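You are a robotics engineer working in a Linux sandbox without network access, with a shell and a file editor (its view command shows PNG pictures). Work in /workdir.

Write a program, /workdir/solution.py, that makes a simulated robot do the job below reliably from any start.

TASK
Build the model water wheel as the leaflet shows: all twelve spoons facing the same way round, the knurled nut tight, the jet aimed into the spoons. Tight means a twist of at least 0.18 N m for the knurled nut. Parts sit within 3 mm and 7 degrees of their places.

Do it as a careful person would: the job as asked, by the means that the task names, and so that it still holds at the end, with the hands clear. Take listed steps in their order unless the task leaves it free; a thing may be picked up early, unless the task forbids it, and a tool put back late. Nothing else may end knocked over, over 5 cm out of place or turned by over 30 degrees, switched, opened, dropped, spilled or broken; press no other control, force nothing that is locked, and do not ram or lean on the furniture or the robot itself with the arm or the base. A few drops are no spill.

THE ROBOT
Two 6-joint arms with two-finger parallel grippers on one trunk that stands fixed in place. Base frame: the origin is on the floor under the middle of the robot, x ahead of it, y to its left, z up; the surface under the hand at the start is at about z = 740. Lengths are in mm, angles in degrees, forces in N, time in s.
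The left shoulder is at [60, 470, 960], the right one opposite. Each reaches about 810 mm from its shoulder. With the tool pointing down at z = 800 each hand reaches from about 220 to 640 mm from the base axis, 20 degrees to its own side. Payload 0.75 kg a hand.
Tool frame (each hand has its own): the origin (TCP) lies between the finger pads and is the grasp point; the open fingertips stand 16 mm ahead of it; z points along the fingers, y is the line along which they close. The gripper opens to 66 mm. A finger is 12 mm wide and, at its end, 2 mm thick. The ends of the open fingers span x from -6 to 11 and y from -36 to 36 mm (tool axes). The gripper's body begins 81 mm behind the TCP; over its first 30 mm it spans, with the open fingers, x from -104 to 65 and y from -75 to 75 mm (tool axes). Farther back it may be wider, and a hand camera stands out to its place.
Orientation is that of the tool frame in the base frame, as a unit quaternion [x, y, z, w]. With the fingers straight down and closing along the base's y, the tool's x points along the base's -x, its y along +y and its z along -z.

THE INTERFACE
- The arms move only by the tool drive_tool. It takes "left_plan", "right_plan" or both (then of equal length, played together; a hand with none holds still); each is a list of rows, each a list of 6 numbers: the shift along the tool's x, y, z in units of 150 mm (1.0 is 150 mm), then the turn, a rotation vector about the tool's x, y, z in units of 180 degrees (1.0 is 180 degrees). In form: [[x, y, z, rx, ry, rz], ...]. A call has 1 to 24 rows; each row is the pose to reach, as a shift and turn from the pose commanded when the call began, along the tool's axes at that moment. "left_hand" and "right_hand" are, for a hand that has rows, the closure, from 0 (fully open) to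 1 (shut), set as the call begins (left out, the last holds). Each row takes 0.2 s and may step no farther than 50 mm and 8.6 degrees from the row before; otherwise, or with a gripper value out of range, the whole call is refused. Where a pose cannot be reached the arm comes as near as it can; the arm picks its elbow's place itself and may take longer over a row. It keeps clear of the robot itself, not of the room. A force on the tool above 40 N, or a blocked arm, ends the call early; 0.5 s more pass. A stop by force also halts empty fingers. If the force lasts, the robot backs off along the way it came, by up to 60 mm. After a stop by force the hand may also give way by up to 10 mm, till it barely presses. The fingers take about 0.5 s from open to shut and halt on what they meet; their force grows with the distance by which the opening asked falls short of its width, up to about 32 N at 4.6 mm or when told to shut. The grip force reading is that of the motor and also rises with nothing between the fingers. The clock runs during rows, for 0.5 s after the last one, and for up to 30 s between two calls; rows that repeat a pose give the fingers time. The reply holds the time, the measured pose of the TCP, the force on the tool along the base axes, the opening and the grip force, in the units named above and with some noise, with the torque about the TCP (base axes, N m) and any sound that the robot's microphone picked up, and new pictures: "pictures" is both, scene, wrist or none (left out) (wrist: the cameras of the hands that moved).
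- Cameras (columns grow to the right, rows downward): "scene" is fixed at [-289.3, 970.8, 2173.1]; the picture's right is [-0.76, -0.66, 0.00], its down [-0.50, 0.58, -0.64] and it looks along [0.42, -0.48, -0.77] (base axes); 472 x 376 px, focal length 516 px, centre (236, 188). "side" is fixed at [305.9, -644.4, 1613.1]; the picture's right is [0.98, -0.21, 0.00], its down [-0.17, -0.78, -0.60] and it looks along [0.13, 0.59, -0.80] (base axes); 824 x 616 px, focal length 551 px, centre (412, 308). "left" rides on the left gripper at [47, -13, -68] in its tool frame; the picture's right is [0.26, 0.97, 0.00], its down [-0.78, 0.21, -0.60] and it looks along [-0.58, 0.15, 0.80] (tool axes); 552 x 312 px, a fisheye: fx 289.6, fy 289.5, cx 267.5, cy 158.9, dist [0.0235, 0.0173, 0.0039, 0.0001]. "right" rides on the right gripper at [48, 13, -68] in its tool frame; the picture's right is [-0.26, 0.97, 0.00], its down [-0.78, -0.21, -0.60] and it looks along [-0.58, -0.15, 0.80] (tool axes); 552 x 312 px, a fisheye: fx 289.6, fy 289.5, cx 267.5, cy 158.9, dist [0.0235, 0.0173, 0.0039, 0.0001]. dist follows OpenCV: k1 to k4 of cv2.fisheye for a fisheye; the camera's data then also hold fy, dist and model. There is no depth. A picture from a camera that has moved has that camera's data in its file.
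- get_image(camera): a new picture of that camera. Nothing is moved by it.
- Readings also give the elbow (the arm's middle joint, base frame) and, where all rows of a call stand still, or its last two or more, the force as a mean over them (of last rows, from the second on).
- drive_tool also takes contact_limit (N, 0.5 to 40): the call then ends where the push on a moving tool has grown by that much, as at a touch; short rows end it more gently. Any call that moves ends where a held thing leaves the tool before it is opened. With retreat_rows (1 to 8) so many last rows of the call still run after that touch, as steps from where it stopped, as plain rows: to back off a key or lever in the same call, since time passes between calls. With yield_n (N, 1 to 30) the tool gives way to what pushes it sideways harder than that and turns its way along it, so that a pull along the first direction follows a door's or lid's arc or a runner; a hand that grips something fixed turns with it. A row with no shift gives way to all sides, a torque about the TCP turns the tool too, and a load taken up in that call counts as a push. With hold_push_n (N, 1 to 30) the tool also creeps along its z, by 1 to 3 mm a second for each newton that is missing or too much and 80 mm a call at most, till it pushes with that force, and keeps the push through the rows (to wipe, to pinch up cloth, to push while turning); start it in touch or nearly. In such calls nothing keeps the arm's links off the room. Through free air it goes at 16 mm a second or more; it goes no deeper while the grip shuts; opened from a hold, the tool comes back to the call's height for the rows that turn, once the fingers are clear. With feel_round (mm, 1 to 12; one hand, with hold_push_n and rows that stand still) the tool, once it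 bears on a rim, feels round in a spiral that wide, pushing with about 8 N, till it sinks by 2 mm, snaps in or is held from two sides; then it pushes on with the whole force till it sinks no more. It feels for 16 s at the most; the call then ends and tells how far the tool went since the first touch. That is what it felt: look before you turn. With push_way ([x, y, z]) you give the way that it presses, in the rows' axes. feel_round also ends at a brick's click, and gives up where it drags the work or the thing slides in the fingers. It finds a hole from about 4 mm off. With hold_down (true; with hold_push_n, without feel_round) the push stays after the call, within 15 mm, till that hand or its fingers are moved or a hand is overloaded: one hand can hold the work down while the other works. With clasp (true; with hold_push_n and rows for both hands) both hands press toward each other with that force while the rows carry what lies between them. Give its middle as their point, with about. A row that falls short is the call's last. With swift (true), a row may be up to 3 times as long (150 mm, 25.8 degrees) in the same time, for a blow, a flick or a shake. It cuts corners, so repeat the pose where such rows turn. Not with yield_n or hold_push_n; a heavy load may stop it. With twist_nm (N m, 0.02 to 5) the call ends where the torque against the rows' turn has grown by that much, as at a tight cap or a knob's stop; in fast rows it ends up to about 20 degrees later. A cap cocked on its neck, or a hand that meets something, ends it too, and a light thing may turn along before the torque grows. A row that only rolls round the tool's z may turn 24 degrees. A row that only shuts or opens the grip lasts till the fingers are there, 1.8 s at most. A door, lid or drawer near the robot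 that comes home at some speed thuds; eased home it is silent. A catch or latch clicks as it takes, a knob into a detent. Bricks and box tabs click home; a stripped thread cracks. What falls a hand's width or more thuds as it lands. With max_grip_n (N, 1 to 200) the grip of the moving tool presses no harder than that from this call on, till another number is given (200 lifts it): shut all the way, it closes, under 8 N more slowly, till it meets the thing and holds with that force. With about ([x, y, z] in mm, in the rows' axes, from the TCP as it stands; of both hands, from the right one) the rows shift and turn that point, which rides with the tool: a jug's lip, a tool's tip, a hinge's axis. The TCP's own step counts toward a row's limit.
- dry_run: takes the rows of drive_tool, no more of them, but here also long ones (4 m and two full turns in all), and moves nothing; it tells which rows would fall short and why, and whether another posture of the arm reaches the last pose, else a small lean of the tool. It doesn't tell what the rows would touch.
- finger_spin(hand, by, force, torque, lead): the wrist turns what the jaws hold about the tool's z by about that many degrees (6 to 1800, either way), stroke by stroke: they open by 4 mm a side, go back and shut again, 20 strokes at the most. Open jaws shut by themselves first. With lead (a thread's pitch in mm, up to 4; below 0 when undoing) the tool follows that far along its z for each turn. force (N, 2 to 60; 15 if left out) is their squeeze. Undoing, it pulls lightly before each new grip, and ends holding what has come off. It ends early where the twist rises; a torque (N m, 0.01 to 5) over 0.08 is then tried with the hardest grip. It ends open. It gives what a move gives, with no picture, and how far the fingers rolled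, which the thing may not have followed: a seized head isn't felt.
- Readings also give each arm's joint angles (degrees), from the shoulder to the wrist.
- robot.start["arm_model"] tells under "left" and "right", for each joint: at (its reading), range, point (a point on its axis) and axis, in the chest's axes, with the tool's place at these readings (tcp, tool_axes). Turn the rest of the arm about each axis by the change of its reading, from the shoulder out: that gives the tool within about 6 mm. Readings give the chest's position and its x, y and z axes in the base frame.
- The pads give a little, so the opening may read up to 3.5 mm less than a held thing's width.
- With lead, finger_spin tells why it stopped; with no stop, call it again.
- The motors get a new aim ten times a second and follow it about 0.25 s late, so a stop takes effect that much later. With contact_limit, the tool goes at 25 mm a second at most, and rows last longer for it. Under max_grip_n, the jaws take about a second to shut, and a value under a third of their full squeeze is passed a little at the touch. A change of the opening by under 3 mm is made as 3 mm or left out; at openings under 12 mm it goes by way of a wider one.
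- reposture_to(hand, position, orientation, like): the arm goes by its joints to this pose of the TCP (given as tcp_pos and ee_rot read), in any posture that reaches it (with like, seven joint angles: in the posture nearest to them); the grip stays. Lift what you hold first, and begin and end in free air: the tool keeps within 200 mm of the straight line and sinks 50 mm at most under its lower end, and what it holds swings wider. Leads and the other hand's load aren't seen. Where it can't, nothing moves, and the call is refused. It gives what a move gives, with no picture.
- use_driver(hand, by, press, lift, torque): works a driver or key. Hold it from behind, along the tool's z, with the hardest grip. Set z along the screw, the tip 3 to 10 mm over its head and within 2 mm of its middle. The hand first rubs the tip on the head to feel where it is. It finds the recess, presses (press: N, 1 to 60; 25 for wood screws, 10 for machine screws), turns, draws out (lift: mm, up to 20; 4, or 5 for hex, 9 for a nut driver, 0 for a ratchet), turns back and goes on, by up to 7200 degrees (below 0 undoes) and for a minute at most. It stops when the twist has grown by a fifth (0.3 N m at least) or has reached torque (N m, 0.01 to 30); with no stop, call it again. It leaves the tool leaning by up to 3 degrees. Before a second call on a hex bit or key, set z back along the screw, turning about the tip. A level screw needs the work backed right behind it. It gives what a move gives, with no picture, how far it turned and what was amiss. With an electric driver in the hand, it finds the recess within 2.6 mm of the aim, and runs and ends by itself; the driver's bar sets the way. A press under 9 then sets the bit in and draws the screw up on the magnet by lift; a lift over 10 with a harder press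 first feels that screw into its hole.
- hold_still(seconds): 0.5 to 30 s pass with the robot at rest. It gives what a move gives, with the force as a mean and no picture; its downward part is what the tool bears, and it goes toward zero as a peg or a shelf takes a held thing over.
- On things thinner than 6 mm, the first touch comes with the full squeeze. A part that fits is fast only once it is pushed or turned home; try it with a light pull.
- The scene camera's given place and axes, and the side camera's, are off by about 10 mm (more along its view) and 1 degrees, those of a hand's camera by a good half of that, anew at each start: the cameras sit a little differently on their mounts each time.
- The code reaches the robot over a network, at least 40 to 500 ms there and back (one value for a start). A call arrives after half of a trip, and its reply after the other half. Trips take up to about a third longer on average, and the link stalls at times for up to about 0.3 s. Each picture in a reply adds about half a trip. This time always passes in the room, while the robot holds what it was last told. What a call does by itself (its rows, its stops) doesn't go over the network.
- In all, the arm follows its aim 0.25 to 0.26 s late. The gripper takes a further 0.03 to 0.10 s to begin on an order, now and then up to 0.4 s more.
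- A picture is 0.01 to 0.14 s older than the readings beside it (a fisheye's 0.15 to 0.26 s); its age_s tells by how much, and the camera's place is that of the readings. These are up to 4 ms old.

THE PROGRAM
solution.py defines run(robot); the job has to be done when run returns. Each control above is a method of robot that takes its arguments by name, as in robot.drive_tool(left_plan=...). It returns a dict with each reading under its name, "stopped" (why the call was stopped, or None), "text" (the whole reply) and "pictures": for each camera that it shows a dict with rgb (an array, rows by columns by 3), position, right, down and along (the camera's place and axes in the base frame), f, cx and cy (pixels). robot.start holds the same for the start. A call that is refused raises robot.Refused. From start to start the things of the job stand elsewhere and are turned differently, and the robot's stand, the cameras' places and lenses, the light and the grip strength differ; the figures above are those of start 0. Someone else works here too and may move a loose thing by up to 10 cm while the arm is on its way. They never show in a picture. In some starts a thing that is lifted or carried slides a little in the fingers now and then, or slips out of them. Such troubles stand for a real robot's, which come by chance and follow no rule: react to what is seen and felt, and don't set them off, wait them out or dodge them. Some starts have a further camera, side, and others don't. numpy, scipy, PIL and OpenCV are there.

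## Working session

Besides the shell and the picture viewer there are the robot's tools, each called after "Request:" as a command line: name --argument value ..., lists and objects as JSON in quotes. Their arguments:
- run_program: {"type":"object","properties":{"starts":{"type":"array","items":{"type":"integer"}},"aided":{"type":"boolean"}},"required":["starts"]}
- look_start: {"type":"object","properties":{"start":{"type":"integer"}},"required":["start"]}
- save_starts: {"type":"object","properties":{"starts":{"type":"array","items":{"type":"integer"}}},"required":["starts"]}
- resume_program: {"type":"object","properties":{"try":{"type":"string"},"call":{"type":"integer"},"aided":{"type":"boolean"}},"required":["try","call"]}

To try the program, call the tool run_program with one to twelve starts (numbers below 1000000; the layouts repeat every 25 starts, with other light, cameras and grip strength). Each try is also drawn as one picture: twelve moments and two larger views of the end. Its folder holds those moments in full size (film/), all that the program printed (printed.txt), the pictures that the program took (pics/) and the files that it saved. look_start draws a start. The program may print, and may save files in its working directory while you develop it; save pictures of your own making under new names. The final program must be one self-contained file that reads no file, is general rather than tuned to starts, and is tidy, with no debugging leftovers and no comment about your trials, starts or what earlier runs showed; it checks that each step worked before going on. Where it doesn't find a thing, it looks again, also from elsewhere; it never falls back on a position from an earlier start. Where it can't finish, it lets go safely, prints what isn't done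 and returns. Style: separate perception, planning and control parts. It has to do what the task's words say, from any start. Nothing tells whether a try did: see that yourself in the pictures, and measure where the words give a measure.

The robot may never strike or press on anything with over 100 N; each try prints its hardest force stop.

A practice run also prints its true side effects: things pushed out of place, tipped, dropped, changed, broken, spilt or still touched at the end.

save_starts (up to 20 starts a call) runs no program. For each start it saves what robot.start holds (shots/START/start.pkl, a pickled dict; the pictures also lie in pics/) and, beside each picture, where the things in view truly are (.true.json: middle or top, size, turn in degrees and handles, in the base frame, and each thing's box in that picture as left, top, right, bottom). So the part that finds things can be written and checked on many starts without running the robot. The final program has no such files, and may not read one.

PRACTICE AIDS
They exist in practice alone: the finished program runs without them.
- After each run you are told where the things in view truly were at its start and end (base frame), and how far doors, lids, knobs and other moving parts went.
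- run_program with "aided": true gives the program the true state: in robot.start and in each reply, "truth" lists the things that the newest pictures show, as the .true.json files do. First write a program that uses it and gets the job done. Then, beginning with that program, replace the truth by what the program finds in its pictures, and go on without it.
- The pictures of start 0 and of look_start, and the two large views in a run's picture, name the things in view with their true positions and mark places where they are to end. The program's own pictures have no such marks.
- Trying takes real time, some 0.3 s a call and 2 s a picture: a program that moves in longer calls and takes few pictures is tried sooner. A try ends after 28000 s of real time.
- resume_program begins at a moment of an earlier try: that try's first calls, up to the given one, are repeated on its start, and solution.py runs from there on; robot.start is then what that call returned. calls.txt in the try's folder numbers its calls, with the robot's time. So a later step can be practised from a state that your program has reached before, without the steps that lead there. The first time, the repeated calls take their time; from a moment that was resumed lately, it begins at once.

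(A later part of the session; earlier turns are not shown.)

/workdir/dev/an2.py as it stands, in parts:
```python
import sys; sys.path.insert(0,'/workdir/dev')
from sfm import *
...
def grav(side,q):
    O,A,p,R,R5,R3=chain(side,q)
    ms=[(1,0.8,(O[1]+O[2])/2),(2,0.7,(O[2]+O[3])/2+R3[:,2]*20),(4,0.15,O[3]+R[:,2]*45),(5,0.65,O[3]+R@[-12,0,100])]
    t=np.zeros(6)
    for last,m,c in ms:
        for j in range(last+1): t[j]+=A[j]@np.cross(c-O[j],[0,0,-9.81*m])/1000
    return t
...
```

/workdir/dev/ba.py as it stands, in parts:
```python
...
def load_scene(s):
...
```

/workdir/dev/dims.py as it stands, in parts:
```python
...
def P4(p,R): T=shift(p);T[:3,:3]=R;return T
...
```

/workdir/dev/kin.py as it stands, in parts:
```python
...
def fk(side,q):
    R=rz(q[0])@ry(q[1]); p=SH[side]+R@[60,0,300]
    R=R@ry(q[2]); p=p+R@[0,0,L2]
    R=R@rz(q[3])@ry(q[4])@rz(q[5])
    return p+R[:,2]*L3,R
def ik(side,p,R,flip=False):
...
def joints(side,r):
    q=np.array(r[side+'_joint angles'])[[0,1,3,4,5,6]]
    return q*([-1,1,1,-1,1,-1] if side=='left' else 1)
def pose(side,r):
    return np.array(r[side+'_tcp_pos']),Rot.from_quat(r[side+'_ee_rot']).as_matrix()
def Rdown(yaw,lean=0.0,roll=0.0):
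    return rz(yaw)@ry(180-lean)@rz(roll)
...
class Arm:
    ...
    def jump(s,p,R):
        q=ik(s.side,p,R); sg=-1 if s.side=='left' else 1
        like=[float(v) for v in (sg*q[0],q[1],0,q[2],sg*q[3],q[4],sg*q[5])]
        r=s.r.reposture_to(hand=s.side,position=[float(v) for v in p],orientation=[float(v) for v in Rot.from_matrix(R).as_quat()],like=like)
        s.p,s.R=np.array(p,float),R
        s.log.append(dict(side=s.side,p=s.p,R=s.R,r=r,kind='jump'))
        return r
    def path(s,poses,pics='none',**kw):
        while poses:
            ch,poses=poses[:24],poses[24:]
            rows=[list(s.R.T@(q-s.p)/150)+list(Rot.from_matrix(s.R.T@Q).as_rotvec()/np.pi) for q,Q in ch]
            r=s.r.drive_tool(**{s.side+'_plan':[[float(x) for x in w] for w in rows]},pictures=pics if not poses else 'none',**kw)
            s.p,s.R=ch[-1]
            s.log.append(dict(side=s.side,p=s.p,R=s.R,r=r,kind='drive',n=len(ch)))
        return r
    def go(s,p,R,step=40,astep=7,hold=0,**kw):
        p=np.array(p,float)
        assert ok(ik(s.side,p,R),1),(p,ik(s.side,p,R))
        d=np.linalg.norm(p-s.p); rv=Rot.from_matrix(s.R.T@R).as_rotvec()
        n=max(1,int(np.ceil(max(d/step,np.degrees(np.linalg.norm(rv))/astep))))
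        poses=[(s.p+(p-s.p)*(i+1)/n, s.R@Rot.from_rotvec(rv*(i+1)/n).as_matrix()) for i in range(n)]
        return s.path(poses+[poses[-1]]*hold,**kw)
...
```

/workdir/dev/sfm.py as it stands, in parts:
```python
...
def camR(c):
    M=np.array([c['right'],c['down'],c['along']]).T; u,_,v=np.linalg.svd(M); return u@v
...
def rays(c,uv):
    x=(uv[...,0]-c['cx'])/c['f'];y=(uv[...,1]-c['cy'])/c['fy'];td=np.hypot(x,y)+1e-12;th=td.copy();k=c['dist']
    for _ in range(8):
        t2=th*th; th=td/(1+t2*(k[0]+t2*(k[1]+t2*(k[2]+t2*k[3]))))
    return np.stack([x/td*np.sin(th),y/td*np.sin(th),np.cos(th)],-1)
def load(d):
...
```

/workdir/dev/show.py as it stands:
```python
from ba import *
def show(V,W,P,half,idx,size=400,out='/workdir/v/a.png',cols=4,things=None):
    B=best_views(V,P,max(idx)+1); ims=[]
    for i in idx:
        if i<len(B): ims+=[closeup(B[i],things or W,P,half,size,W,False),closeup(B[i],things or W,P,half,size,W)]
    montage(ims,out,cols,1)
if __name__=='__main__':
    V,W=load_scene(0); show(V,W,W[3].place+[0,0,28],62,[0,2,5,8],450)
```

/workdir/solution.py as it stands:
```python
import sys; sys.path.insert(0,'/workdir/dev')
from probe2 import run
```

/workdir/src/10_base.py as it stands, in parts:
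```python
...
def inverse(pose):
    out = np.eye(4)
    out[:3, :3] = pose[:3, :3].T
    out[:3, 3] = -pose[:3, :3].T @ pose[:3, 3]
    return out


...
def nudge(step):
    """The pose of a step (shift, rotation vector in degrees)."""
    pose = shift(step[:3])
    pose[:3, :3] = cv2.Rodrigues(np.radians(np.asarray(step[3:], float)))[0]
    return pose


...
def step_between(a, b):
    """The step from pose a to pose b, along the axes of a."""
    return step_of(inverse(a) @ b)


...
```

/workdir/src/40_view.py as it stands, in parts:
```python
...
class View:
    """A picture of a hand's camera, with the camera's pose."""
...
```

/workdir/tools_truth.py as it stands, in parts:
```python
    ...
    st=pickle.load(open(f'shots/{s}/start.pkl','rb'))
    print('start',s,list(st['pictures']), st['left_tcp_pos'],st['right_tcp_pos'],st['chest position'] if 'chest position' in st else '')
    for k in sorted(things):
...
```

View /workdir/v/a.png

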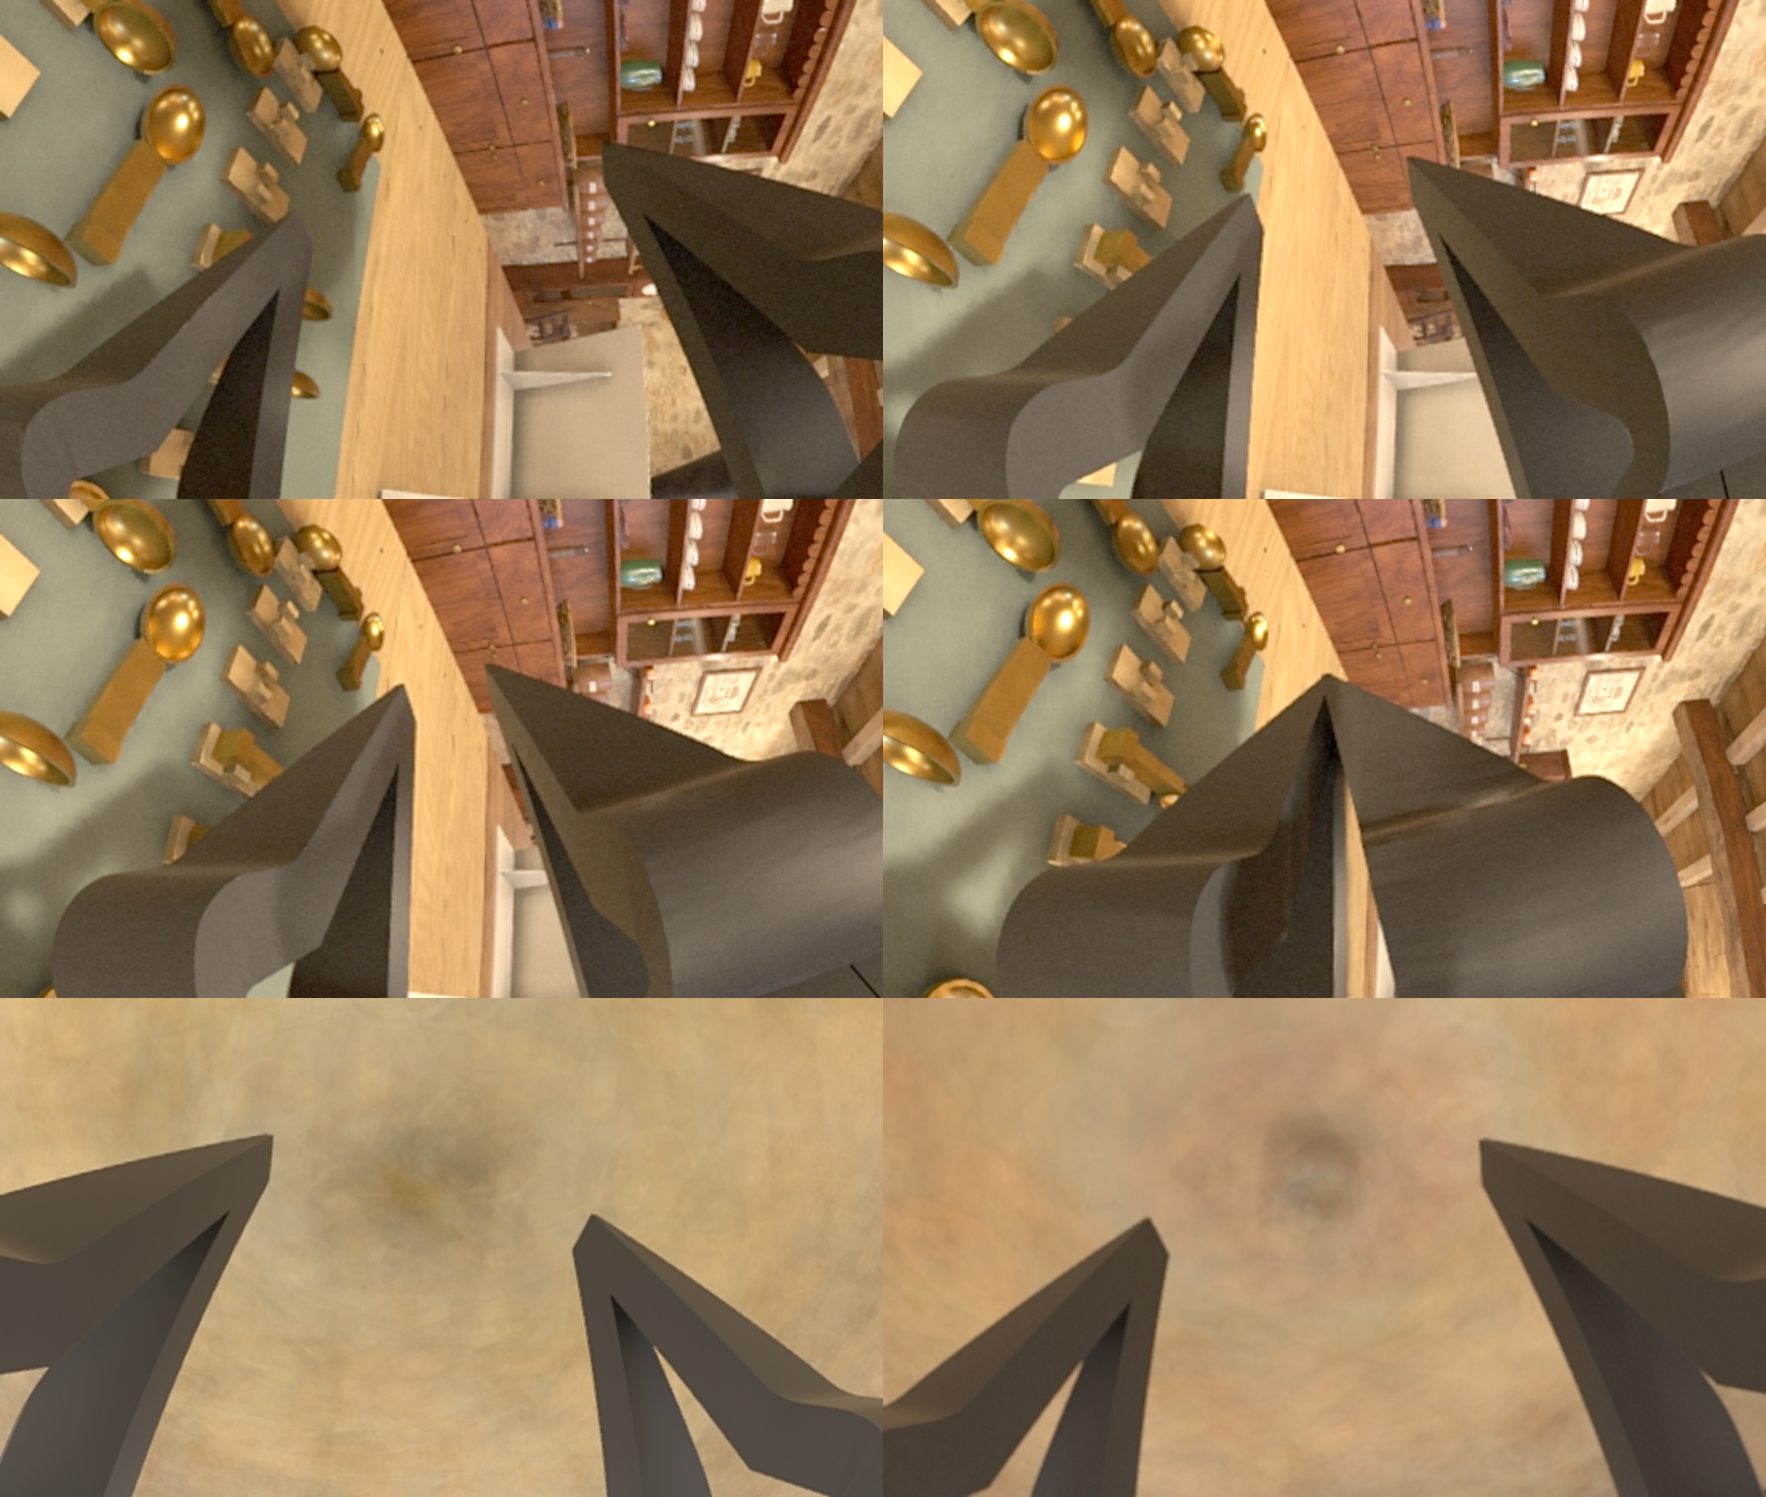

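View /workdir/v/b.png

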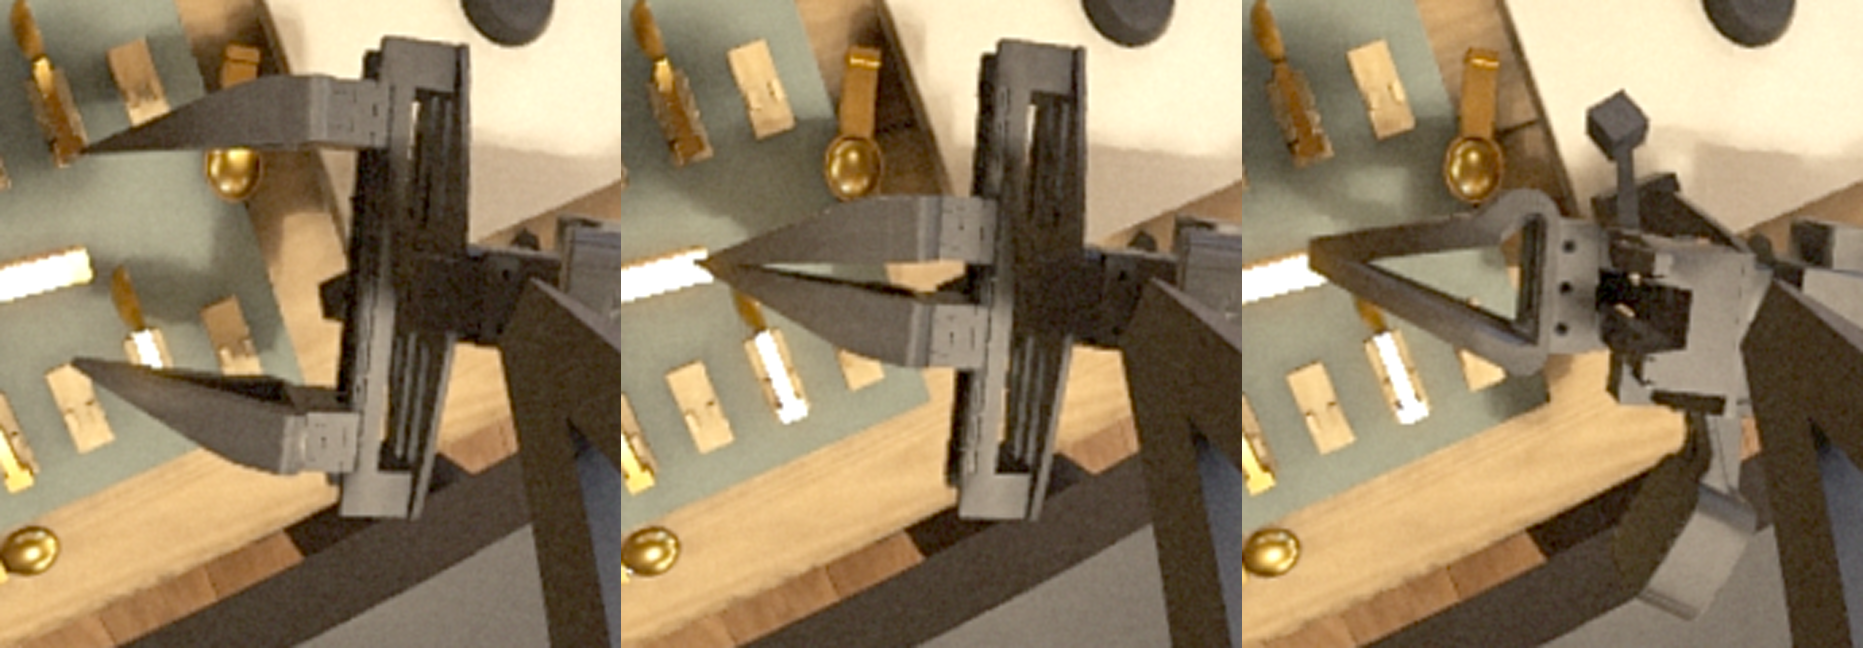

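```bash
cd /workdir; export OMP_NUM_THREADS=1 OPENBLAS_NUM_THREADS=1; python3 - <<'E'
import sys; sys.path.insert(0,'dev')
from show import *
import kin
from sfm import camR
L=pickle.load(open('runs/006_start4/log.pkl','rb'))
r=L[-1]['r']; c=r['pictures']['right']; T=P4(*kin.pose('right',r)); M=inverse(T)@P4(c['position'],camR(c)); print(M)
for e in L:
    if 'left' in e['r']['pictures']: r=e['r']; cl=r['pictures']['left']; print(inverse(P4(*kin.pose('left',r)))@P4(cl['position'],camR(cl))); break
v=View(c,M)
def tri(obs):
    A=np.zeros((3,3));b=np.zeros(3)
    for g,p in obs:
        d=v.rays((np.array(p)+.5)/1.6-.5); P=np.eye(3)-np.outer(d,d); A+=P; b+=P@(v.place-[0,g/2,0])
    return np.linalg.solve(A,b)
print('tip near',tri([(66,(604,143)),(33,(525,157)),(17,(486,164)),(0,(445,175)),(-17,(403,186)),(-33,(367,194)),(-66,(298,213))]))
print('tip far',tri([(66,(604,183)),(-66,(311,251)),(-33,(380,231)),(-17,(415,224))]))
print('bulge in',tri([(66,(805,262)),(33,(657,297)),(17,(575,313)),(0,(482,335))]))
print('bulge in L',tri([(-66,(125,383)),(-33,(230,371)),(-17,(297,363)),(0,(375,353))]))
print('bulge out',tri([(33,(790,243)),(17,(735,262)),(0,(660,283))]))
print('bulge out L',tri([(-33,(135,373)),(-17,(185,364)),(0,(240,358))]))
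print('top',tri([(17,(820,255)),(0,(710,277))]),tri([(-33,(13,450)),(-17,(53,455)),(0,(114,460))]))
print('hole',tri([(66,(644,214)),(33,(560,240)),(17,(517,252))]),tri([(-66,(280,288)),(-33,(356,272)),(-17,(398,262))]))
E
```

```text
[[ -0.25  -0.78  -0.58  48.02]
 [  0.97  -0.2   -0.15  12.84]
 [ -0.    -0.6    0.8  -67.73]
 [  0.     0.     0.     1.  ]]
[[  0.26  -0.78  -0.58  48.02]
 [  0.97   0.2    0.15 -12.34]
 [ -0.    -0.6    0.8  -66.9 ]
 [  0.     0.     0.     1.  ]]
tip near [ 6.12  5.39 16.03]
tip far [-3.52  4.92 15.69]
bulge in [ 17.41   9.84 -39.01]
bulge in L [ 17.66  -0.19 -38.89]
bulge out [ 15.29  28.44 -34.7 ]
bulge out L [ 17.62 -15.91 -36.96]
top [ 28.29  25.21 -48.92] [ 24.88 -19.08 -53.7 ]
hole [-2.01  7.35 -1.63] [-0.58  2.84 -0.77]
```

```bash
cd /workdir; export OMP_NUM_THREADS=1 OPENBLAS_NUM_THREADS=1
python3 - <<'E'
import sys; sys.path.insert(0,'dev')
import pickle,numpy as np,kin
from an2 import grav
np.set_printoptions(suppress=True,linewidth=200,precision=2)
for s in range(0,30,4):
    r=pickle.load(open(f'shots/{s}/start.pkl','rb'))
    print(s,[ (kin.fk(h,kin.joints(h,r))[0]-kin.pose(h,r)[0]) for h in('left','right')],r['chest position'])
for s in(0,5,12):
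  L=pickle.load(open(f'runs/005_start{s}/log.pkl','rb'))
  for side in('right','left'):
    U=[e for e in L if e['side']==side]
    qc=np.array([kin.ik(side,e['p'],e['R']) for e in U]);q=np.array([kin.joints(side,e['r']) for e in U]);t=np.array([grav(side,x) for x in q])
    d=np.r_[np.zeros((1,6)),np.diff(qc,axis=0)];e=q-qc
    print(s,side)
    for j in range(6):
        k=(np.abs(d[:,j])>3)&(np.abs(e[:,j])<5); sg=np.sign(d[k,j])
        A=np.c_[np.ones(k.sum()),t[k,j],-sg,-sg*np.abs(t[k,j])] if j in(1,2,3,4) else np.c_[np.ones(k.sum()),-sg]
        x=np.linalg.lstsq(A,e[k,j],rcond=None)[0]; print('   J',j+1,x,'rms %.2f'%(e[k,j]-A@x).std(),'tau',np.percentile(t[k,j],[5,95]))
E
```

```text
0 [array([ 0.5 ,  0.15, -0.34]), array([ 0.35,  0.58, -0.12])] [0.2, -0.1, 960.0]
4 [array([-0.22, -0.18, -0.14]), array([ 0.24, -0.02, -0.29])] [0.1, -0.0, 960.0]
8 [array([ 0.51, -0.3 , -0.46]), array([ 0.33,  0.02, -0.19])] [-0.2, 0.0, 960.1]
12 [array([ 0.41, -0.43, -0.51]), array([ 0.13,  0.41, -0.49])] [-0.1, 0.2, 960.0]
16 [array([-0.08, -0.57,  0.23]), array([ 0.72,  0.23, -0.32])] [0.1, 0.0, 960.1]
20 [array([ 0.39, -0.22, -0.72]), array([0.47, 0.35, 0.43])] [0.1, 0.0, 960.1]
24 [array([ 0.27,  0.26, -0.39]), array([-0.14,  0.48, -1.03])] [-0.1, 0.0, 959.9]
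28 [array([ 0.  , -0.62, -0.83]), array([-0.06,  0.62, -0.39])] [-0.1, 0.1, 959.9]
0 right
   J 1 [0.   0.16] rms 0.12 tau [0. 0.]
   J 2 [0.2  0.18 0.47 0.11] rms 0.16 tau [4.87 8.52]
   J 3 [0.1  0.05 0.12 0.12] rms 0.30 tau [2.74 3.69]
   J 4 [-0.02  0.56  0.12  0.05] rms 0.18 tau [-0.23  0.3 ]
   J 5 [0.01 0.84 0.23 0.01] rms 0.22 tau [-0.12  0.27]
   J 6 [-0.04  0.17] rms 0.24 tau [-0.03  0.04]
0 left
   J 1 [0.01 0.15] rms 0.13 tau [0. 0.]
   J 2 [0.2  0.19 0.58 0.08] rms 0.15 tau [3.07 8.59]
   J 3 [-0.6   0.26  0.3   0.05] rms 0.26 tau [2.19 3.65]
   J 4 [0.06 0.85 0.12 0.21] rms 0.17 tau [-0.11  0.21]
   J 5 [-0.02 -0.37  0.13  0.76] rms 0.24 tau [-0.13  0.21]
   J 6 [0.08 0.28] rms 0.22 tau [-0.02  0.02]
5 right
   J 1 [0.03 0.12] rms 0.16 tau [0. 0.]
   J 2 [0.34 0.15 0.7  0.06] rms 0.25 tau [3.99 8.04]
   J 3 [-0.07  0.1   0.57 -0.05] rms 0.40 tau [2.45 3.57]
   J 4 [-0.06  0.88  0.09  0.45] rms 0.23 tau [-0.33  0.24]
   J 5 [0.03 0.33 0.22 0.7 ] rms 0.22 tau [-0.19  0.19]
   J 6 [0.04 0.13] rms 0.29 tau [-0.04  0.02]
5 left
   J 1 [0.02 0.16] rms 0.19 tau [0. 0.]
   J 2 [0.23 0.18 0.42 0.09] rms 0.27 tau [3.26 8.43]
   J 3 [-0.11  0.13  0.57 -0.03] rms 0.46 tau [2.24 3.67]
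   J 4 [0.02 0.9  0.1  0.19] rms 0.17 tau [-0.21  0.38]
   J 5 [-0.02  1.12  0.33 -0.74] rms 0.27 tau [-0.17  0.22]
   J 6 [0.08 0.22] rms 0.27 tau [-0.03  0.03]
12 right
   J 1 [0.01 0.18] rms 0.08 tau [0. 0.]
   J 2 [0.32 0.16 0.28 0.13] rms 0.17 tau [3.31 8.26]
   J 3 [-0.18  0.15  0.26  0.06] rms 0.35 tau [2.45 3.57]
   J 4 [-0.06  0.65  0.1   0.41] rms 0.18 tau [-0.4   0.29]
   J 5 [-0.01  0.48  0.33  0.01] rms 0.24 tau [-0.19  0.21]
   J 6 [-0.04  0.19] rms 0.20 tau [-0.02  0.04]
12 left
   J 1 [0.   0.15] rms 0.09 tau [0. 0.]
   J 2 [0.16 0.19 0.37 0.11] rms 0.10 tau [2.92 7.91]
   J 3 [-0.09  0.15  0.29  0.07] rms 0.16 tau [2.11 3.59]
   J 4 [0.01 0.78 0.12 0.02] rms 0.24 tau [-0.15  0.3 ]
   J 5 [-0.06  0.38  0.17  0.45] rms 0.17 tau [-0.2   0.19]
   J 6 [0.02 0.18] rms 0.27 tau [-0.03  0.01]
```

```bash
cd /workdir; cat > dev/probe3.py <<'E'
import sys,pickle,time; sys.path.insert(0,'/workdir/dev')
from kin import *
from an2 import grav
def band(side,q):
    t=grav(side,q)
    return np.array([0,.22+.175*t[1],.12*t[2]-.1,.8*t[3],.6*t[4],0]),np.array([.16,.45+.095*t[1],.3+.05*t[2],.14,.26,.18])
def read(side,r): return ik(side,*pose(side,r))
def run(robot):
    log=[];out=[];rng=np.random.default_rng(0)
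    L,A=Arm(robot,'left',log),Arm(robot,'right',log)
    L.jump([330,430,1000],Rdown(0))
    p0=np.array([420,-60,920.]);R=Rdown(30,33,170)
    r=A.jump(p0,R)
    for mode in range(6):
      for i in range(26):
        q=read('right',r); size=[20,5,1.5,.5][i%4] if i<24 else 0
        p=p0+rng.normal(size=3)*20 if size==20 else pose('right',r)[0]+rng.normal(size=3)*size
        goal=ik('right',p,R if size==20 else pose('right',r)[1]); s,f=band('right',goal); d=np.tanh((goal-q)/0.02)
        hold,relax=[(1,0),(3,0),(1,1),(2,1),(4,1),(2,1)][mode]
        n=max(1,int(np.linalg.norm(p-pose('right',r)[0])/12))
        rows=[q+(goal-q)*(k+1)/n-s+f*d for k in range(n)]+[goal-s+f*d]*hold+[goal-s]*relax
        if mode==5 and size: rows=rows[:-3]+[goal-s+f*a for a in(1.3,1.3,-1.2,-1.2,1.1,1.1,-1.05,-1.05,1,1,-.95,-.95,.9,.9,-.8,-.8,0)]
        if size==0: rows=[goal-s]*10
        r=A.path([fk('right',x) for x in rows]); out.append((mode,size,q,goal,read('right',r),s,f,r['clock']))
    pickle.dump(out,open('steps.pkl','wb'))
    G=np.array([380,0,950.])
    A.jump(G+[0,-60,0],Rdown(55,40,170)); L.jump(G+[0,60,0],Rdown(-55,40,170))
    for y in(30,20,12,8,5):
        r=A.go(G+[0,-y,0],A.R); print(y,r['stopped'],r['text'][:90].replace('\n',' '),r['right_tcp_pos'],r['right_contact_force'])
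        r=L.go(G+[0,y,0],L.R,pics='wrist'); print(y,r['stopped'],r['left_tcp_pos'],r['left_contact_force'])
    print(r['text'])
E
sed -i 's/probe2/probe3/' solution.py
```

```text
(no output)
```

Request:
run_program --starts '[0,7]' --aided true

```text
start 0: the program ran to its end; ended at 339 s after 170 calls; force stops 0; side effects: none; picture: runs/007_start0/film.png
truly, at the start (base frame, mm): wheel stand middle [515.0, 10.0, 793.0], turned -90.0 degrees; brass spoon middle [385.0, 480.0, 746.0], turned 57.0 degrees; brass spoon middle [360.0, 387.0, 753.0], turned -176.0 degrees; brass spoon middle [640.0, 447.0, 753.0], turned -52.0 degrees; brass spoon middle [473.0, 161.0, 745.0], turned -5.0 degrees; brass spoon middle [314.0, 449.0, 746.0], turned 99.0 degrees; brass spoon middle [471.0, 332.0, 756.0], turned -85.0 degrees; brass spoon middle [581.0, 443.0, 753.0], turned -76.0 degrees; brass spoon middle [552.0, 370.0, 764.0], turned 0.0 degrees; brass spoon middle [552.0, 330.0, 764.0], turned 0.0 degrees; brass spoon middle [499.0, 422.0, 755.0], turned -91.0 degrees; brass spoon middle [552.0, 250.0, 764.0], turned 0.0 degrees; brass spoon middle [324.0, 285.0, 746.0], turned 127.0 degrees; thrust washer middle [407.0, -337.0, 754.0], turned -170.0 degrees; wooden hub middle [565.0, -225.0, 784.0], turned -90.0 degrees; cover plate middle [412.0, -207.0, 758.0], turned -90.0 degrees
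truly, at the end (base frame, mm): wheel stand middle [515.0, 10.0, 793.0], turned -90.0 degrees; brass spoon middle [385.0, 480.0, 746.0], turned 57.0 degrees; brass spoon middle [360.0, 387.0, 753.0], turned -176.0 degrees; brass spoon middle [640.0, 447.0, 753.0], turned -52.0 degrees; brass spoon middle [473.0, 161.0, 745.0], turned -5.0 degrees; brass spoon middle [314.0, 449.0, 746.0], turned 99.0 degrees; brass spoon middle [471.0, 332.0, 756.0], turned -85.0 degrees; brass spoon middle [581.0, 443.0, 753.0], turned -76.0 degrees; brass spoon middle [552.0, 370.0, 764.0], turned 0.0 degrees; brass spoon middle [552.0, 330.0, 764.0], turned 0.0 degrees; brass spoon middle [499.0, 422.0, 755.0], turned -91.0 degrees; brass spoon middle [552.0, 250.0, 764.0], turned 0.0 degrees; brass spoon middle [324.0, 285.0, 746.0], turned 127.0 degrees; thrust washer middle [407.0, -337.0, 754.0], turned -170.0 degrees; wooden hub middle [565.0, -225.0, 784.0], turned -90.0 degrees; cover plate middle [412.0, -207.0, 758.0], turned -90.0 degrees
30 None clock: 331.8 left_tcp_pos: [376.6, 64.1, 941.8] left_ee_rot: [0.876, -0.352, 0.28, 0.176]  [377.7, -36.1, 943.0] [-3.4, -3.8, -1.0]
30 None [375.9, 33.8, 942.2] [-2.9, 4.8, -0.4]
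20 None clock: 333.5 left_tcp_pos: [375.8, 32.1, 942.4] left_ee_rot: [0.872, -0.358, 0.285, 0.175] [378.1, -25.4, 942.1] [-3.5, -4.4, -1.4]
20 None [377.5, 24.2, 941.6] [-3.7, 6.9, -0.2]
12 None clock: 335.1 left_tcp_pos: [381.0, 27.1, 940.3] left_ee_rot: [0.874, -0.357, 0.284, 0.168] [382.0, -21.8, 940.3] [-4.3, -12.3, 1.3]
12 None [384.6, 24.5, 938.3] [-4.6, 16.6, 0.1]
8 None clock: 336.8 left_tcp_pos: [385.7, 25.0, 937.0] left_ee_rot: [0.873, -0.363, 0.283, 0.16]  [386.7, -23.3, 937.1] [-4.7, -18.4, -1.0]
8 None [387.3, 24.3, 936.5] [-4.0, 20.3, 1.4]
5 None clock: 338.5 left_tcp_pos: [388.1, 24.8, 935.5] left_ee_rot: [0.874, -0.365, 0.282, 0.154] [388.7, -23.4, 934.9] [-3.9, -22.9, -0.6]
5 None [389.1, 24.7, 935.0] [-4.4, 23.3, -0.1]
clock: 339.3
left_tcp_pos: [389.1, 24.7, 935.0]
left_ee_rot: [0.874, -0.366, 0.281, 0.153]
left_contact_force: [-4.4, 23.3, -0.1]
left_ft_torque: [-0.15, -0.06, -0.67]
left_finger_gap: 64.2
left_gripper_force: 0.0
left_joint angles: [54.2, 20.5, 0.0, 94.5, -4.0, 27.7, -168.4]
left_elbow: [153.7, 340.2, 1219.8]
right_tcp_pos: [389.1, -23.1, 934.6]
right_ee_rot: [0.798, 0.511, 0.301, -0.11]
right_contact_force: [-1.9, -23.0, -1.0]
right_ft_torque: [0.1, -0.01, 0.39]
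right_finger_gap: 64.6
right_gripper_force: 0.1
right_joint angles: [53.8, 20.7, 0.0, 94.2, -1.4, 27.7, 169.5]
right_elbow: [154.9, -339.0, 1219.8]
left joints allow a turn about the tool's z of: [10.0, -340.0]
chest position: [0.2, -0.1, 960.0]
chest axes: [[1.0, 0.0, 0.0], [0.0, 1.0, 0.0], [0.0, 0.0, 1.0]]

start 7: the program ran to its end; ended at 332 s after 170 calls; force stops 0; side effects: none; picture: runs/007_start7/film.png
truly, at the start (base frame, mm): wheel stand middle [467.0, -48.0, 793.0], turned -87.0 degrees; brass spoon middle [371.0, 361.0, 764.0], turned 2.0 degrees; brass spoon middle [372.0, 320.0, 764.0], turned 0.0 degrees; brass spoon middle [417.0, 325.0, 756.0], turned 87.0 degrees; brass spoon middle [415.0, 260.0, 756.0], turned -34.0 degrees; brass spoon middle [372.0, 200.0, 764.0], turned 0.0 degrees; brass spoon middle [372.0, 160.0, 764.0], turned 0.0 degrees; brass spoon middle [506.0, 372.0, 764.0], turned 57.0 degrees; brass spoon middle [364.0, 402.0, 746.0], turned 173.0 degrees; brass spoon middle [309.0, 331.0, 754.0], turned -61.0 degrees; brass spoon middle [502.0, 240.0, 764.0], turned 0.0 degrees; brass spoon middle [502.0, 200.0, 764.0], turned 0.0 degrees; brass spoon middle [311.0, 225.0, 754.0], turned 165.0 degrees; thrust washer middle [303.0, -376.0, 753.0], turned -153.0 degrees; wooden hub middle [520.0, -295.0, 784.0], turned -90.0 degrees; cover plate middle [367.0, -278.0, 758.0], turned -90.0 degrees
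truly, at the end (base frame, mm): wheel stand middle [467.0, -48.0, 793.0], turned -87.0 degrees; brass spoon middle [371.0, 361.0, 764.0], turned 2.0 degrees; brass spoon middle [372.0, 320.0, 764.0], turned 0.0 degrees; brass spoon middle [417.0, 325.0, 756.0], turned 87.0 degrees; brass spoon middle [415.0, 260.0, 756.0], turned -34.0 degrees; brass spoon middle [372.0, 200.0, 764.0], turned 0.0 degrees; brass spoon middle [372.0, 160.0, 764.0], turned 0.0 degrees; brass spoon middle [506.0, 372.0, 764.0], turned 57.0 degrees; brass spoon middle [364.0, 402.0, 746.0], turned 173.0 degrees; brass spoon middle [309.0, 331.0, 754.0], turned -61.0 degrees; brass spoon middle [502.0, 240.0, 764.0], turned 0.0 degrees; brass spoon middle [502.0, 200.0, 764.0], turned 0.0 degrees; brass spoon middle [311.0, 225.0, 754.0], turned 165.0 degrees; thrust washer middle [303.0, -376.0, 753.0], turned -153.0 degrees; wooden hub middle [520.0, -295.0, 784.0], turned -90.0 degrees; cover plate middle [367.0, -278.0, 758.0], turned -90.0 degrees
30 None clock: 324.9 left_tcp_pos: [376.5, 64.0, 942.7] left_ee_rot: [0.875, -0.355, 0.282, 0.172] [378.6, -34.5, 943.8] [-2.7, -4.4, 0.0]
30 None [377.4, 33.7, 942.9] [-3.9, 3.9, -0.5]
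20 None clock: 326.4 left_tcp_pos: [377.4, 32.5, 942.6] left_ee_rot: [0.873, -0.355, 0.284, 0.173] [378.6, -24.1, 943.9] [-3.0, -4.2, 0.1]
20 None [380.6, 25.4, 942.5] [-2.8, 8.9, 0.7]
12 None clock: 328.1 left_tcp_pos: [383.6, 27.9, 940.7] left_ee_rot: [0.875, -0.355, 0.284, 0.167] [383.1, -22.3, 940.4] [-4.3, -13.4, 1.4]
12 None [386.7, 24.8, 940.5] [-2.4, 17.8, 1.4]
8 None clock: 329.7 left_tcp_pos: [388.2, 25.3, 939.9] left_ee_rot: [0.875, -0.358, 0.285, 0.16]  [386.1, -22.8, 937.5] [-6.3, -19.7, -1.1]
8 None [390.0, 23.5, 940.0] [0.0, 14.0, 1.4]
5 None clock: 331.2 left_tcp_pos: [390.7, 22.7, 941.4] left_ee_rot: [0.875, -0.355, 0.287, 0.16]  [384.3, -18.7, 934.5] [-6.6, -21.6, -2.9]
5 None [391.9, 21.6, 941.0] [-2.5, 23.2, 0.7]
clock: 332.0
left_tcp_pos: [391.9, 21.6, 941.0]
left_ee_rot: [0.874, -0.359, 0.287, 0.157]
left_contact_force: [-2.5, 23.2, 0.7]
left_ft_torque: [-0.65, 0.11, -1.07]
left_finger_gap: 63.7
left_gripper_force: 0.1
left_joint angles: [54.2, 20.4, 0.0, 93.7, -4.3, 27.7, -167.3]
left_elbow: [154.1, 339.9, 1219.9]
right_tcp_pos: [385.1, -19.4, 934.0]
right_ee_rot: [0.794, 0.517, 0.301, -0.111]
right_contact_force: [-4.5, -23.6, -2.0]
right_ft_torque: [0.92, -0.18, 1.02]
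right_finger_gap: 65.3
right_gripper_force: 0.0
right_joint angles: [54.4, 20.8, 0.0, 94.1, -1.3, 27.6, 169.1]
right_elbow: [154.0, -338.1, 1218.8]
left joints allow a turn about the tool's z of: [10.0, -340.0]
chest position: [-0.1, -0.1, 960.0]
chest axes: [[1.0, 0.0, 0.0], [0.0, 1.0, 0.0], [0.0, 0.0, 1.0]]
```

```bash
cd /workdir; export OMP_NUM_THREADS=1 OPENBLAS_NUM_THREADS=1; cat > dev/an7.py <<'E'
import sys; sys.path.insert(0,'dev')
import pickle,numpy as np,kin
np.set_printoptions(suppress=True,linewidth=200,precision=2)
for d in sys.argv[1:]:
    O=pickle.load(open(d+'/steps.pkl','rb'))
    for mode in sorted({o[0] for o in O}):
        U=[o for o in O if o[0]==mode and o[1]]
        E=np.array([o[4]-o[3] for o in U]); S=np.sign([o[3]-o[2] for o in U]); P=np.array([kin.fk('right',o[4])[0]-kin.fk('right',o[3])[0] for o in U])
        up=np.array([E[S[:,j]>0,j].mean() for j in range(6)]);dn=np.array([E[S[:,j]<0,j].mean() for j in range(6)])
        print(mode,'up',up,'dn',dn,'rms',(E-np.where(S>0,up,dn)).std(0),'tcp',P.mean(0),P.std(0))
        print('    drift',[kin.fk('right',o[4])[0]-kin.fk('right',o[2])[0] for o in O if o[0]==mode and not o[1]])
for o in O[78:102]: print(o[1],'want',o[3]-o[2],'err',o[4]-o[3])
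E
python3 dev/an7.py runs/007_start0 runs/007_start7
```

```text
0 up [-0.03 -0.08  0.17 -0.12  0.02  0.01] dn [ 0.03  0.09 -0.05 -0.02 -0.2   0.06] rms [0.1  0.1  0.28 0.25 0.22 0.31] tcp [-0.03 -0.12 -0.52] [0.83 0.87 1.3 ]
    drift [array([0.3, 0.7, 0.1]), array([0.1, 0. , 0.2])]
1 up [-0.02 -0.09  0.13  0.03 -0.01  0.06] dn [-0.02 -0.    0.05 -0.03 -0.16 -0.06] rms [0.07 0.12 0.2  0.17 0.21 0.17] tcp [-0.08 -0.3  -0.13] [0.5  0.62 0.97]
    drift [array([0.4, 0.2, 0.3]), array([0. , 0.1, 0.2])]
2 up [-0.05 -0.18  0.09  0.04 -0.01  0.04] dn [-0.01  0.13  0.08 -0.08 -0.15  0.02] rms [0.09 0.12 0.16 0.29 0.17 0.31] tcp [ 0.1  -0.26  0.08] [0.64 0.82 1.38]
    drift [array([0.1, 0.1, 0.3]), array([-0.1,  0.1,  0.2])]
3 up [-0.   -0.1   0.03 -0.11  0.03  0.09] dn [ 0.01  0.06 -0.04 -0.09 -0.15  0.13] rms [0.09 0.13 0.17 0.25 0.18 0.29] tcp [0.13 0.2  0.08] [0.71 0.74 1.03]
    drift [array([-0. , -0.1,  0.1]), array([-0.1,  0.1,  0.3])]
4 up [-0.01 -0.12  0.19 -0.07 -0.02  0.16] dn [-0.02 -0.03  0.03 -0.17 -0.22  0.07] rms [0.07 0.09 0.19 0.19 0.25 0.24] tcp [ 0.2  -0.15  0.31] [0.5  0.71 0.98]
    drift [array([-0.1, -0.1,  0. ]), array([-0.1, -0.1,  0. ])]
5 up [ 0.01 -0.04  0.06  0.02 -0.21 -0.13] dn [-0.03  0.02 -0.06  0.01 -0.2   0.  ] rms [0.12 0.16 0.27 0.28 0.21 0.34] tcp [0.31 0.64 0.53] [0.89 1.15 1.42]
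    drift [array([-0.2, -0.1, -0.2]), array([ 0. , -0.1,  0.2])]
0 up [ 0.02 -0.1   0.15  0.01 -0.01  0.18] dn [-0.01  0.11 -0.08 -0.09 -0.13  0.  ] rms [0.09 0.08 0.17 0.21 0.23 0.24] tcp [-0.08 -0.03 -0.48] [0.61 0.64 1.48]
    drift [array([ 0. , -0.3, -0.4]), array([0.1, 0.2, 0.1])]
1 up [ 0.03 -0.09  0.22 -0.07 -0.03  0.22] dn [ 0.03  0.03 -0.03 -0.08 -0.21 -0.03] rms [0.07 0.09 0.16 0.22 0.18 0.23] tcp [-0.31 -0.01 -0.25] [0.44 0.81 1.31]
    drift [array([ 0.8, -0.3,  0.6]), array([-0. , -0. ,  0.1])]
2 up [-0.   -0.14  0.05 -0.04  0.07  0.16] dn [ 0.06  0.19 -0.06 -0.05 -0.07  0.07] rms [0.07 0.1  0.14 0.21 0.11 0.21] tcp [-0.14  0.15  0.05] [0.68 0.64 1.79]
    drift [array([0.2, 0.2, 0.3]), array([0. , 0.1, 0.2])]
3 up [ 0.02 -0.12  0.16 -0.09 -0.06  0.14] dn [ 0.02  0.07 -0.01 -0.1  -0.17  0.1 ] rms [0.05 0.06 0.11 0.24 0.15 0.28] tcp [-0.2  -0.   -0.56] [0.61 0.45 1.39]
    drift [array([ 0.7, -0.1,  0.4]), array([-0.1, -0.2, -0.1])]
4 up [-0.   -0.13  0.18  0.12 -0.02  0.14] dn [-0.04  0.06 -0.02 -0.13 -0.15 -0.1 ] rms [0.06 0.09 0.16 0.24 0.17 0.27] tcp [ 0.12 -0.13 -0.03] [0.64 0.62 1.61]
    drift [array([0.1, 0. , 0.2]), array([ 0. , -0. ,  0.1])]
5 up [-0.   -0.08 -0.01 -0.22 -0.09  0.16] dn [ 0.01 -0.01  0.07 -0.21 -0.1   0.15] rms [0.07 0.06 0.16 0.29 0.12 0.32] tcp [0.35 0.01 0.59] [0.57 0.65 1.04]
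    drift [array([ 0. , -0.3,  0.1]), array([0. , 0.1, 0.2])]
20 want [ 2.78 -4.15  9.55 -6.05 -3.03  8.38] err [-0.06  0.1   0.05 -0.02 -0.04  0.12]
5 want [-0.76 -1.73  4.19 -1.71 -2.45  1.42] err [ 0.09  0.07  0.26 -0.28 -0.18  0.52]
1.5 want [-0.27 -0.03 -0.25  0.53  0.14 -0.76] err [ 0.02  0.02  0.   -0.79 -0.21  0.79]
0.5 want [ 0.1   0.07 -0.14 -0.02  0.1   0.09] err [-0.01 -0.14  0.09 -0.02 -0.12  0.03]
20 want [  4.41  11.13 -26.46   7.76  15.63  -6.79] err [-0.03 -0.17  0.02  0.02  0.14 -0.1 ]
5 want [ 0.68 -0.43  0.78 -0.58 -0.07  1.09] err [ 0.03  0.04  0.24  0.12 -0.11  0.01]
1.5 want [-0.25 -0.15  0.01  0.22  0.04 -0.41] err [ 0.05  0.09  0.09 -0.15 -0.24 -0.01]
0.5 want [-0.06 -0.02  0.01  0.04 -0.02 -0.09] err [-0.03  0.01  0.01 -0.08 -0.    0.25]
20 want [ 0.27 -0.31  2.04 -1.05 -1.56  1.48] err [ 0.07  0.01  0.41 -0.33 -0.35  0.4 ]
5 want [-0.11 -0.87  1.87 -0.45 -0.94  0.52] err [ 0.01  0.08  0.29 -0.21 -0.34  0.27]
1.5 want [ 0.08  0.25 -0.23 -0.06  0.01  0.11] err [ 0.11 -0.14  0.01  0.23  0.17 -0.36]
0.5 want [-0.04 -0.08  0.22 -0.06 -0.15  0.05] err [-0.03 -0.    0.2  -0.43 -0.3   0.46]
20 want [ -8.77   4.8   -9.5    8.49   1.6  -14.91] err [ 0.06 -0.15 -0.01 -0.11 -0.12 -0.02]
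5 want [ 0.23 -1.51  2.67 -0.61 -1.04  0.88] err [-0.06  0.08  0.27  0.26 -0.37 -0.4 ]
1.5 want [-0.09 -0.    0.41 -0.09 -0.41  0.07] err [-0.01 -0.04  0.3  -0.14 -0.4   0.28]
0.5 want [-0.05  0.13 -0.19  0.06  0.04 -0.1 ] err [ 0.01 -0.05 -0.13  0.1  -0.14 -0.05]
20 want [  3.21  -5.07  17.66 -10.71  -9.81  14.47] err [ 0.1   0.18 -0.01 -0.03  0.09  0.  ]
5 want [-0.49 -0.04  1.26 -0.76 -1.26  0.52] err [-0.    0.04  0.04 -0.36 -0.05  0.2 ]
1.5 want [ 0.19  0.24 -0.01 -0.4  -0.13  0.57] err [-0.04 -0.11 -0.05  0.03 -0.04  0.  ]
0.5 want [ 0.1  -0.07  0.03 -0.05  0.07  0.13] err [ 0.05  0.06 -0.05 -0.44  0.09  0.54]
20 want [ 3.33 -3.86 -6.9   6.19 10.77 -4.92] err [ 0.07  0.18 -0.01  0.13  0.01 -0.11]
5 want [-0.62 -1.09  0.89  0.53 -0.04 -1.  ] err [ 0.06  0.2   0.13  0.04 -0.1   0.25]
1.5 want [-0.12  0.24 -0.57  0.26  0.26 -0.39] err [ 0.02 -0.07  0.02  0.01 -0.15 -0.12]
0.5 want [ 0.21 -0.16  0.27 -0.2  -0.02  0.37] err [-0.04  0.16  0.2   0.14 -0.17 -0.02]
```

```bash
cd /workdir; export OMP_NUM_THREADS=1 OPENBLAS_NUM_THREADS=1; python3 - <<'E'
import sys; sys.path.insert(0,'dev')
from ba import *
import kin
np.set_printoptions(precision=3)
for s in(0,12):
  V,W=load_scene(s)
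  for side in('right','left'):
    U=[v for v in V if v.side==side]
    M=[inverse(v.tool)@v.read for v in U]; S=np.array([step_between(M[0],m) for m in M]); m=M[0]@nudge(S.mean(0)); print(s,side,'mount',m[:3,3],'sd',S.std(0))
    for name,T in(('tool',[v.tool for v in U]),('cam',[v.read@inverse(m) for v in U])):
        E=np.array([step_between(P4(*kin.fk(side,v.q)),t) for v,t in zip(U,T)]); print('  ',name,'vs joints',E.mean(0),E.std(0))
    E=np.array([v.tool[:3,3]-kin.fk(side,v.q)[0] for v in U]);print('   world',E.mean(0),E.std(0))
L=pickle.load(open('runs/006_start4/log.pkl','rb'))
for e in L[-6:]: r=e['r'];print(r['right_tcp_pos'],r['right_ee_rot'],r['right_joint angles'],r['left_tcp_pos'],r['left_ee_rot'],r['left_joint angles'],r['pictures']['right']['position'],r['pictures']['right']['along'])
E
```

```text
0 right mount [ 47.572  12.703 -68.597] sd [0.375 0.326 0.183 0.046 0.041 0.052]
   tool vs joints [-0.066  0.059 -0.293 -0.006 -0.052  0.035] [0.375 0.357 0.252 0.06  0.059 0.075]
   cam vs joints [-0.066  0.059 -0.293 -0.006 -0.052  0.035] [0.565 0.629 0.3   0.038 0.041 0.045]
   world [-0.359 -0.116  0.259] [0.236 0.298 0.268]
0 left mount [ 47.471 -12.525 -67.472] sd [0.413 0.393 0.276 0.043 0.05  0.051]
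   tool vs joints [-0.014 -0.035 -0.28   0.009 -0.042 -0.048] [0.391 0.329 0.25  0.055 0.055 0.063]
   cam vs joints [-0.014 -0.035 -0.28   0.009 -0.042 -0.048] [0.339 0.341 0.291 0.045 0.045 0.047]
   world [-0.297  0.145  0.261] [0.284 0.281 0.257]
12 right mount [ 47.516  12.56  -68.434] sd [0.365 0.308 0.214 0.09  0.058 0.057]
   tool vs joints [-0.077  0.008 -0.22   0.009 -0.056  0.045] [0.396 0.348 0.262 0.068 0.061 0.06 ]
   cam vs joints [-0.077  0.008 -0.22   0.009 -0.056  0.045] [0.387 0.331 0.264 0.072 0.062 0.039]
   world [-0.324 -0.138  0.218] [0.294 0.255 0.279]
12 left mount [ 47.535 -12.511 -67.589] sd [0.392 0.393 0.291 0.068 0.063 0.05 ]
   tool vs joints [ 0.025  0.035 -0.189 -0.007 -0.031 -0.046] [0.359 0.421 0.259 0.06  0.056 0.06 ]
   cam vs joints [ 0.025  0.035 -0.19  -0.007 -0.031 -0.046] [0.713 0.725 0.351 0.069 0.069 0.047]
   world [-0.373  0.169  0.172] [0.291 0.246 0.262]
[368.2, 147.9, 885.2] [0.174, 0.726, 0.647, 0.154] [63.6, 50.0, 0.0, 81.7, 0.7, -35.1, 89.5] [377.6, 149.4, 1044.3] [0.928, -0.29, 0.198, 0.124] [44.2, 0.7, 0.0, 96.4, 2.9, 56.0, -171.6] [295.8 110.6 906. ] [ 0.867  0.435 -0.244]
[368.3, 148.0, 885.2] [0.175, 0.725, 0.648, 0.154] [63.6, 50.0, 0.0, 81.7, 0.7, -35.2, 89.6] [377.5, 149.4, 1044.5] [0.928, -0.29, 0.198, 0.124] [44.2, 0.7, 0.0, 96.4, 2.9, 56.0, -171.6] [295.9 110.7 906.1] [ 0.866  0.435 -0.244]
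[368.5, 148.0, 885.2] [0.174, 0.725, 0.648, 0.154] [63.6, 50.0, 0.0, 81.7, 0.7, -35.1, 89.6] [377.5, 149.4, 1044.4] [0.928, -0.29, 0.197, 0.124] [44.2, 0.7, 0.0, 96.4, 2.9, 56.0, -171.6] [296.  110.7 906. ] [ 0.867  0.435 -0.244]
[368.5, 148.0, 885.0] [0.174, 0.725, 0.648, 0.154] [63.6, 50.0, 0.0, 81.7, 0.6, -35.2, 89.6] [377.5, 149.4, 1044.3] [0.928, -0.291, 0.197, 0.124] [44.2, 0.7, 0.0, 96.4, 2.9, 56.0, -171.6] [296.  110.7 905.8] [ 0.867  0.435 -0.244]
[368.5, 147.8, 884.7] [0.175, 0.725, 0.648, 0.154] [63.6, 50.0, 0.0, 81.7, 0.6, -35.2, 89.7] [377.6, 149.4, 1044.3] [0.928, -0.291, 0.197, 0.124] [44.2, 0.7, 0.0, 96.4, 2.9, 56.0, -171.6] [296.  110.5 905.6] [ 0.866  0.435 -0.245]
[368.6, 147.5, 884.6] [0.175, 0.726, 0.647, 0.153] [63.6, 50.0, 0.0, 81.7, 0.6, -35.2, 89.6] [377.6, 149.4, 1044.2] [0.928, -0.291, 0.197, 0.124] [44.2, 0.7, 0.0, 96.4, 2.9, 56.0, -171.6] [296.1 110.5 905.4] [ 0.867  0.435 -0.245]
```

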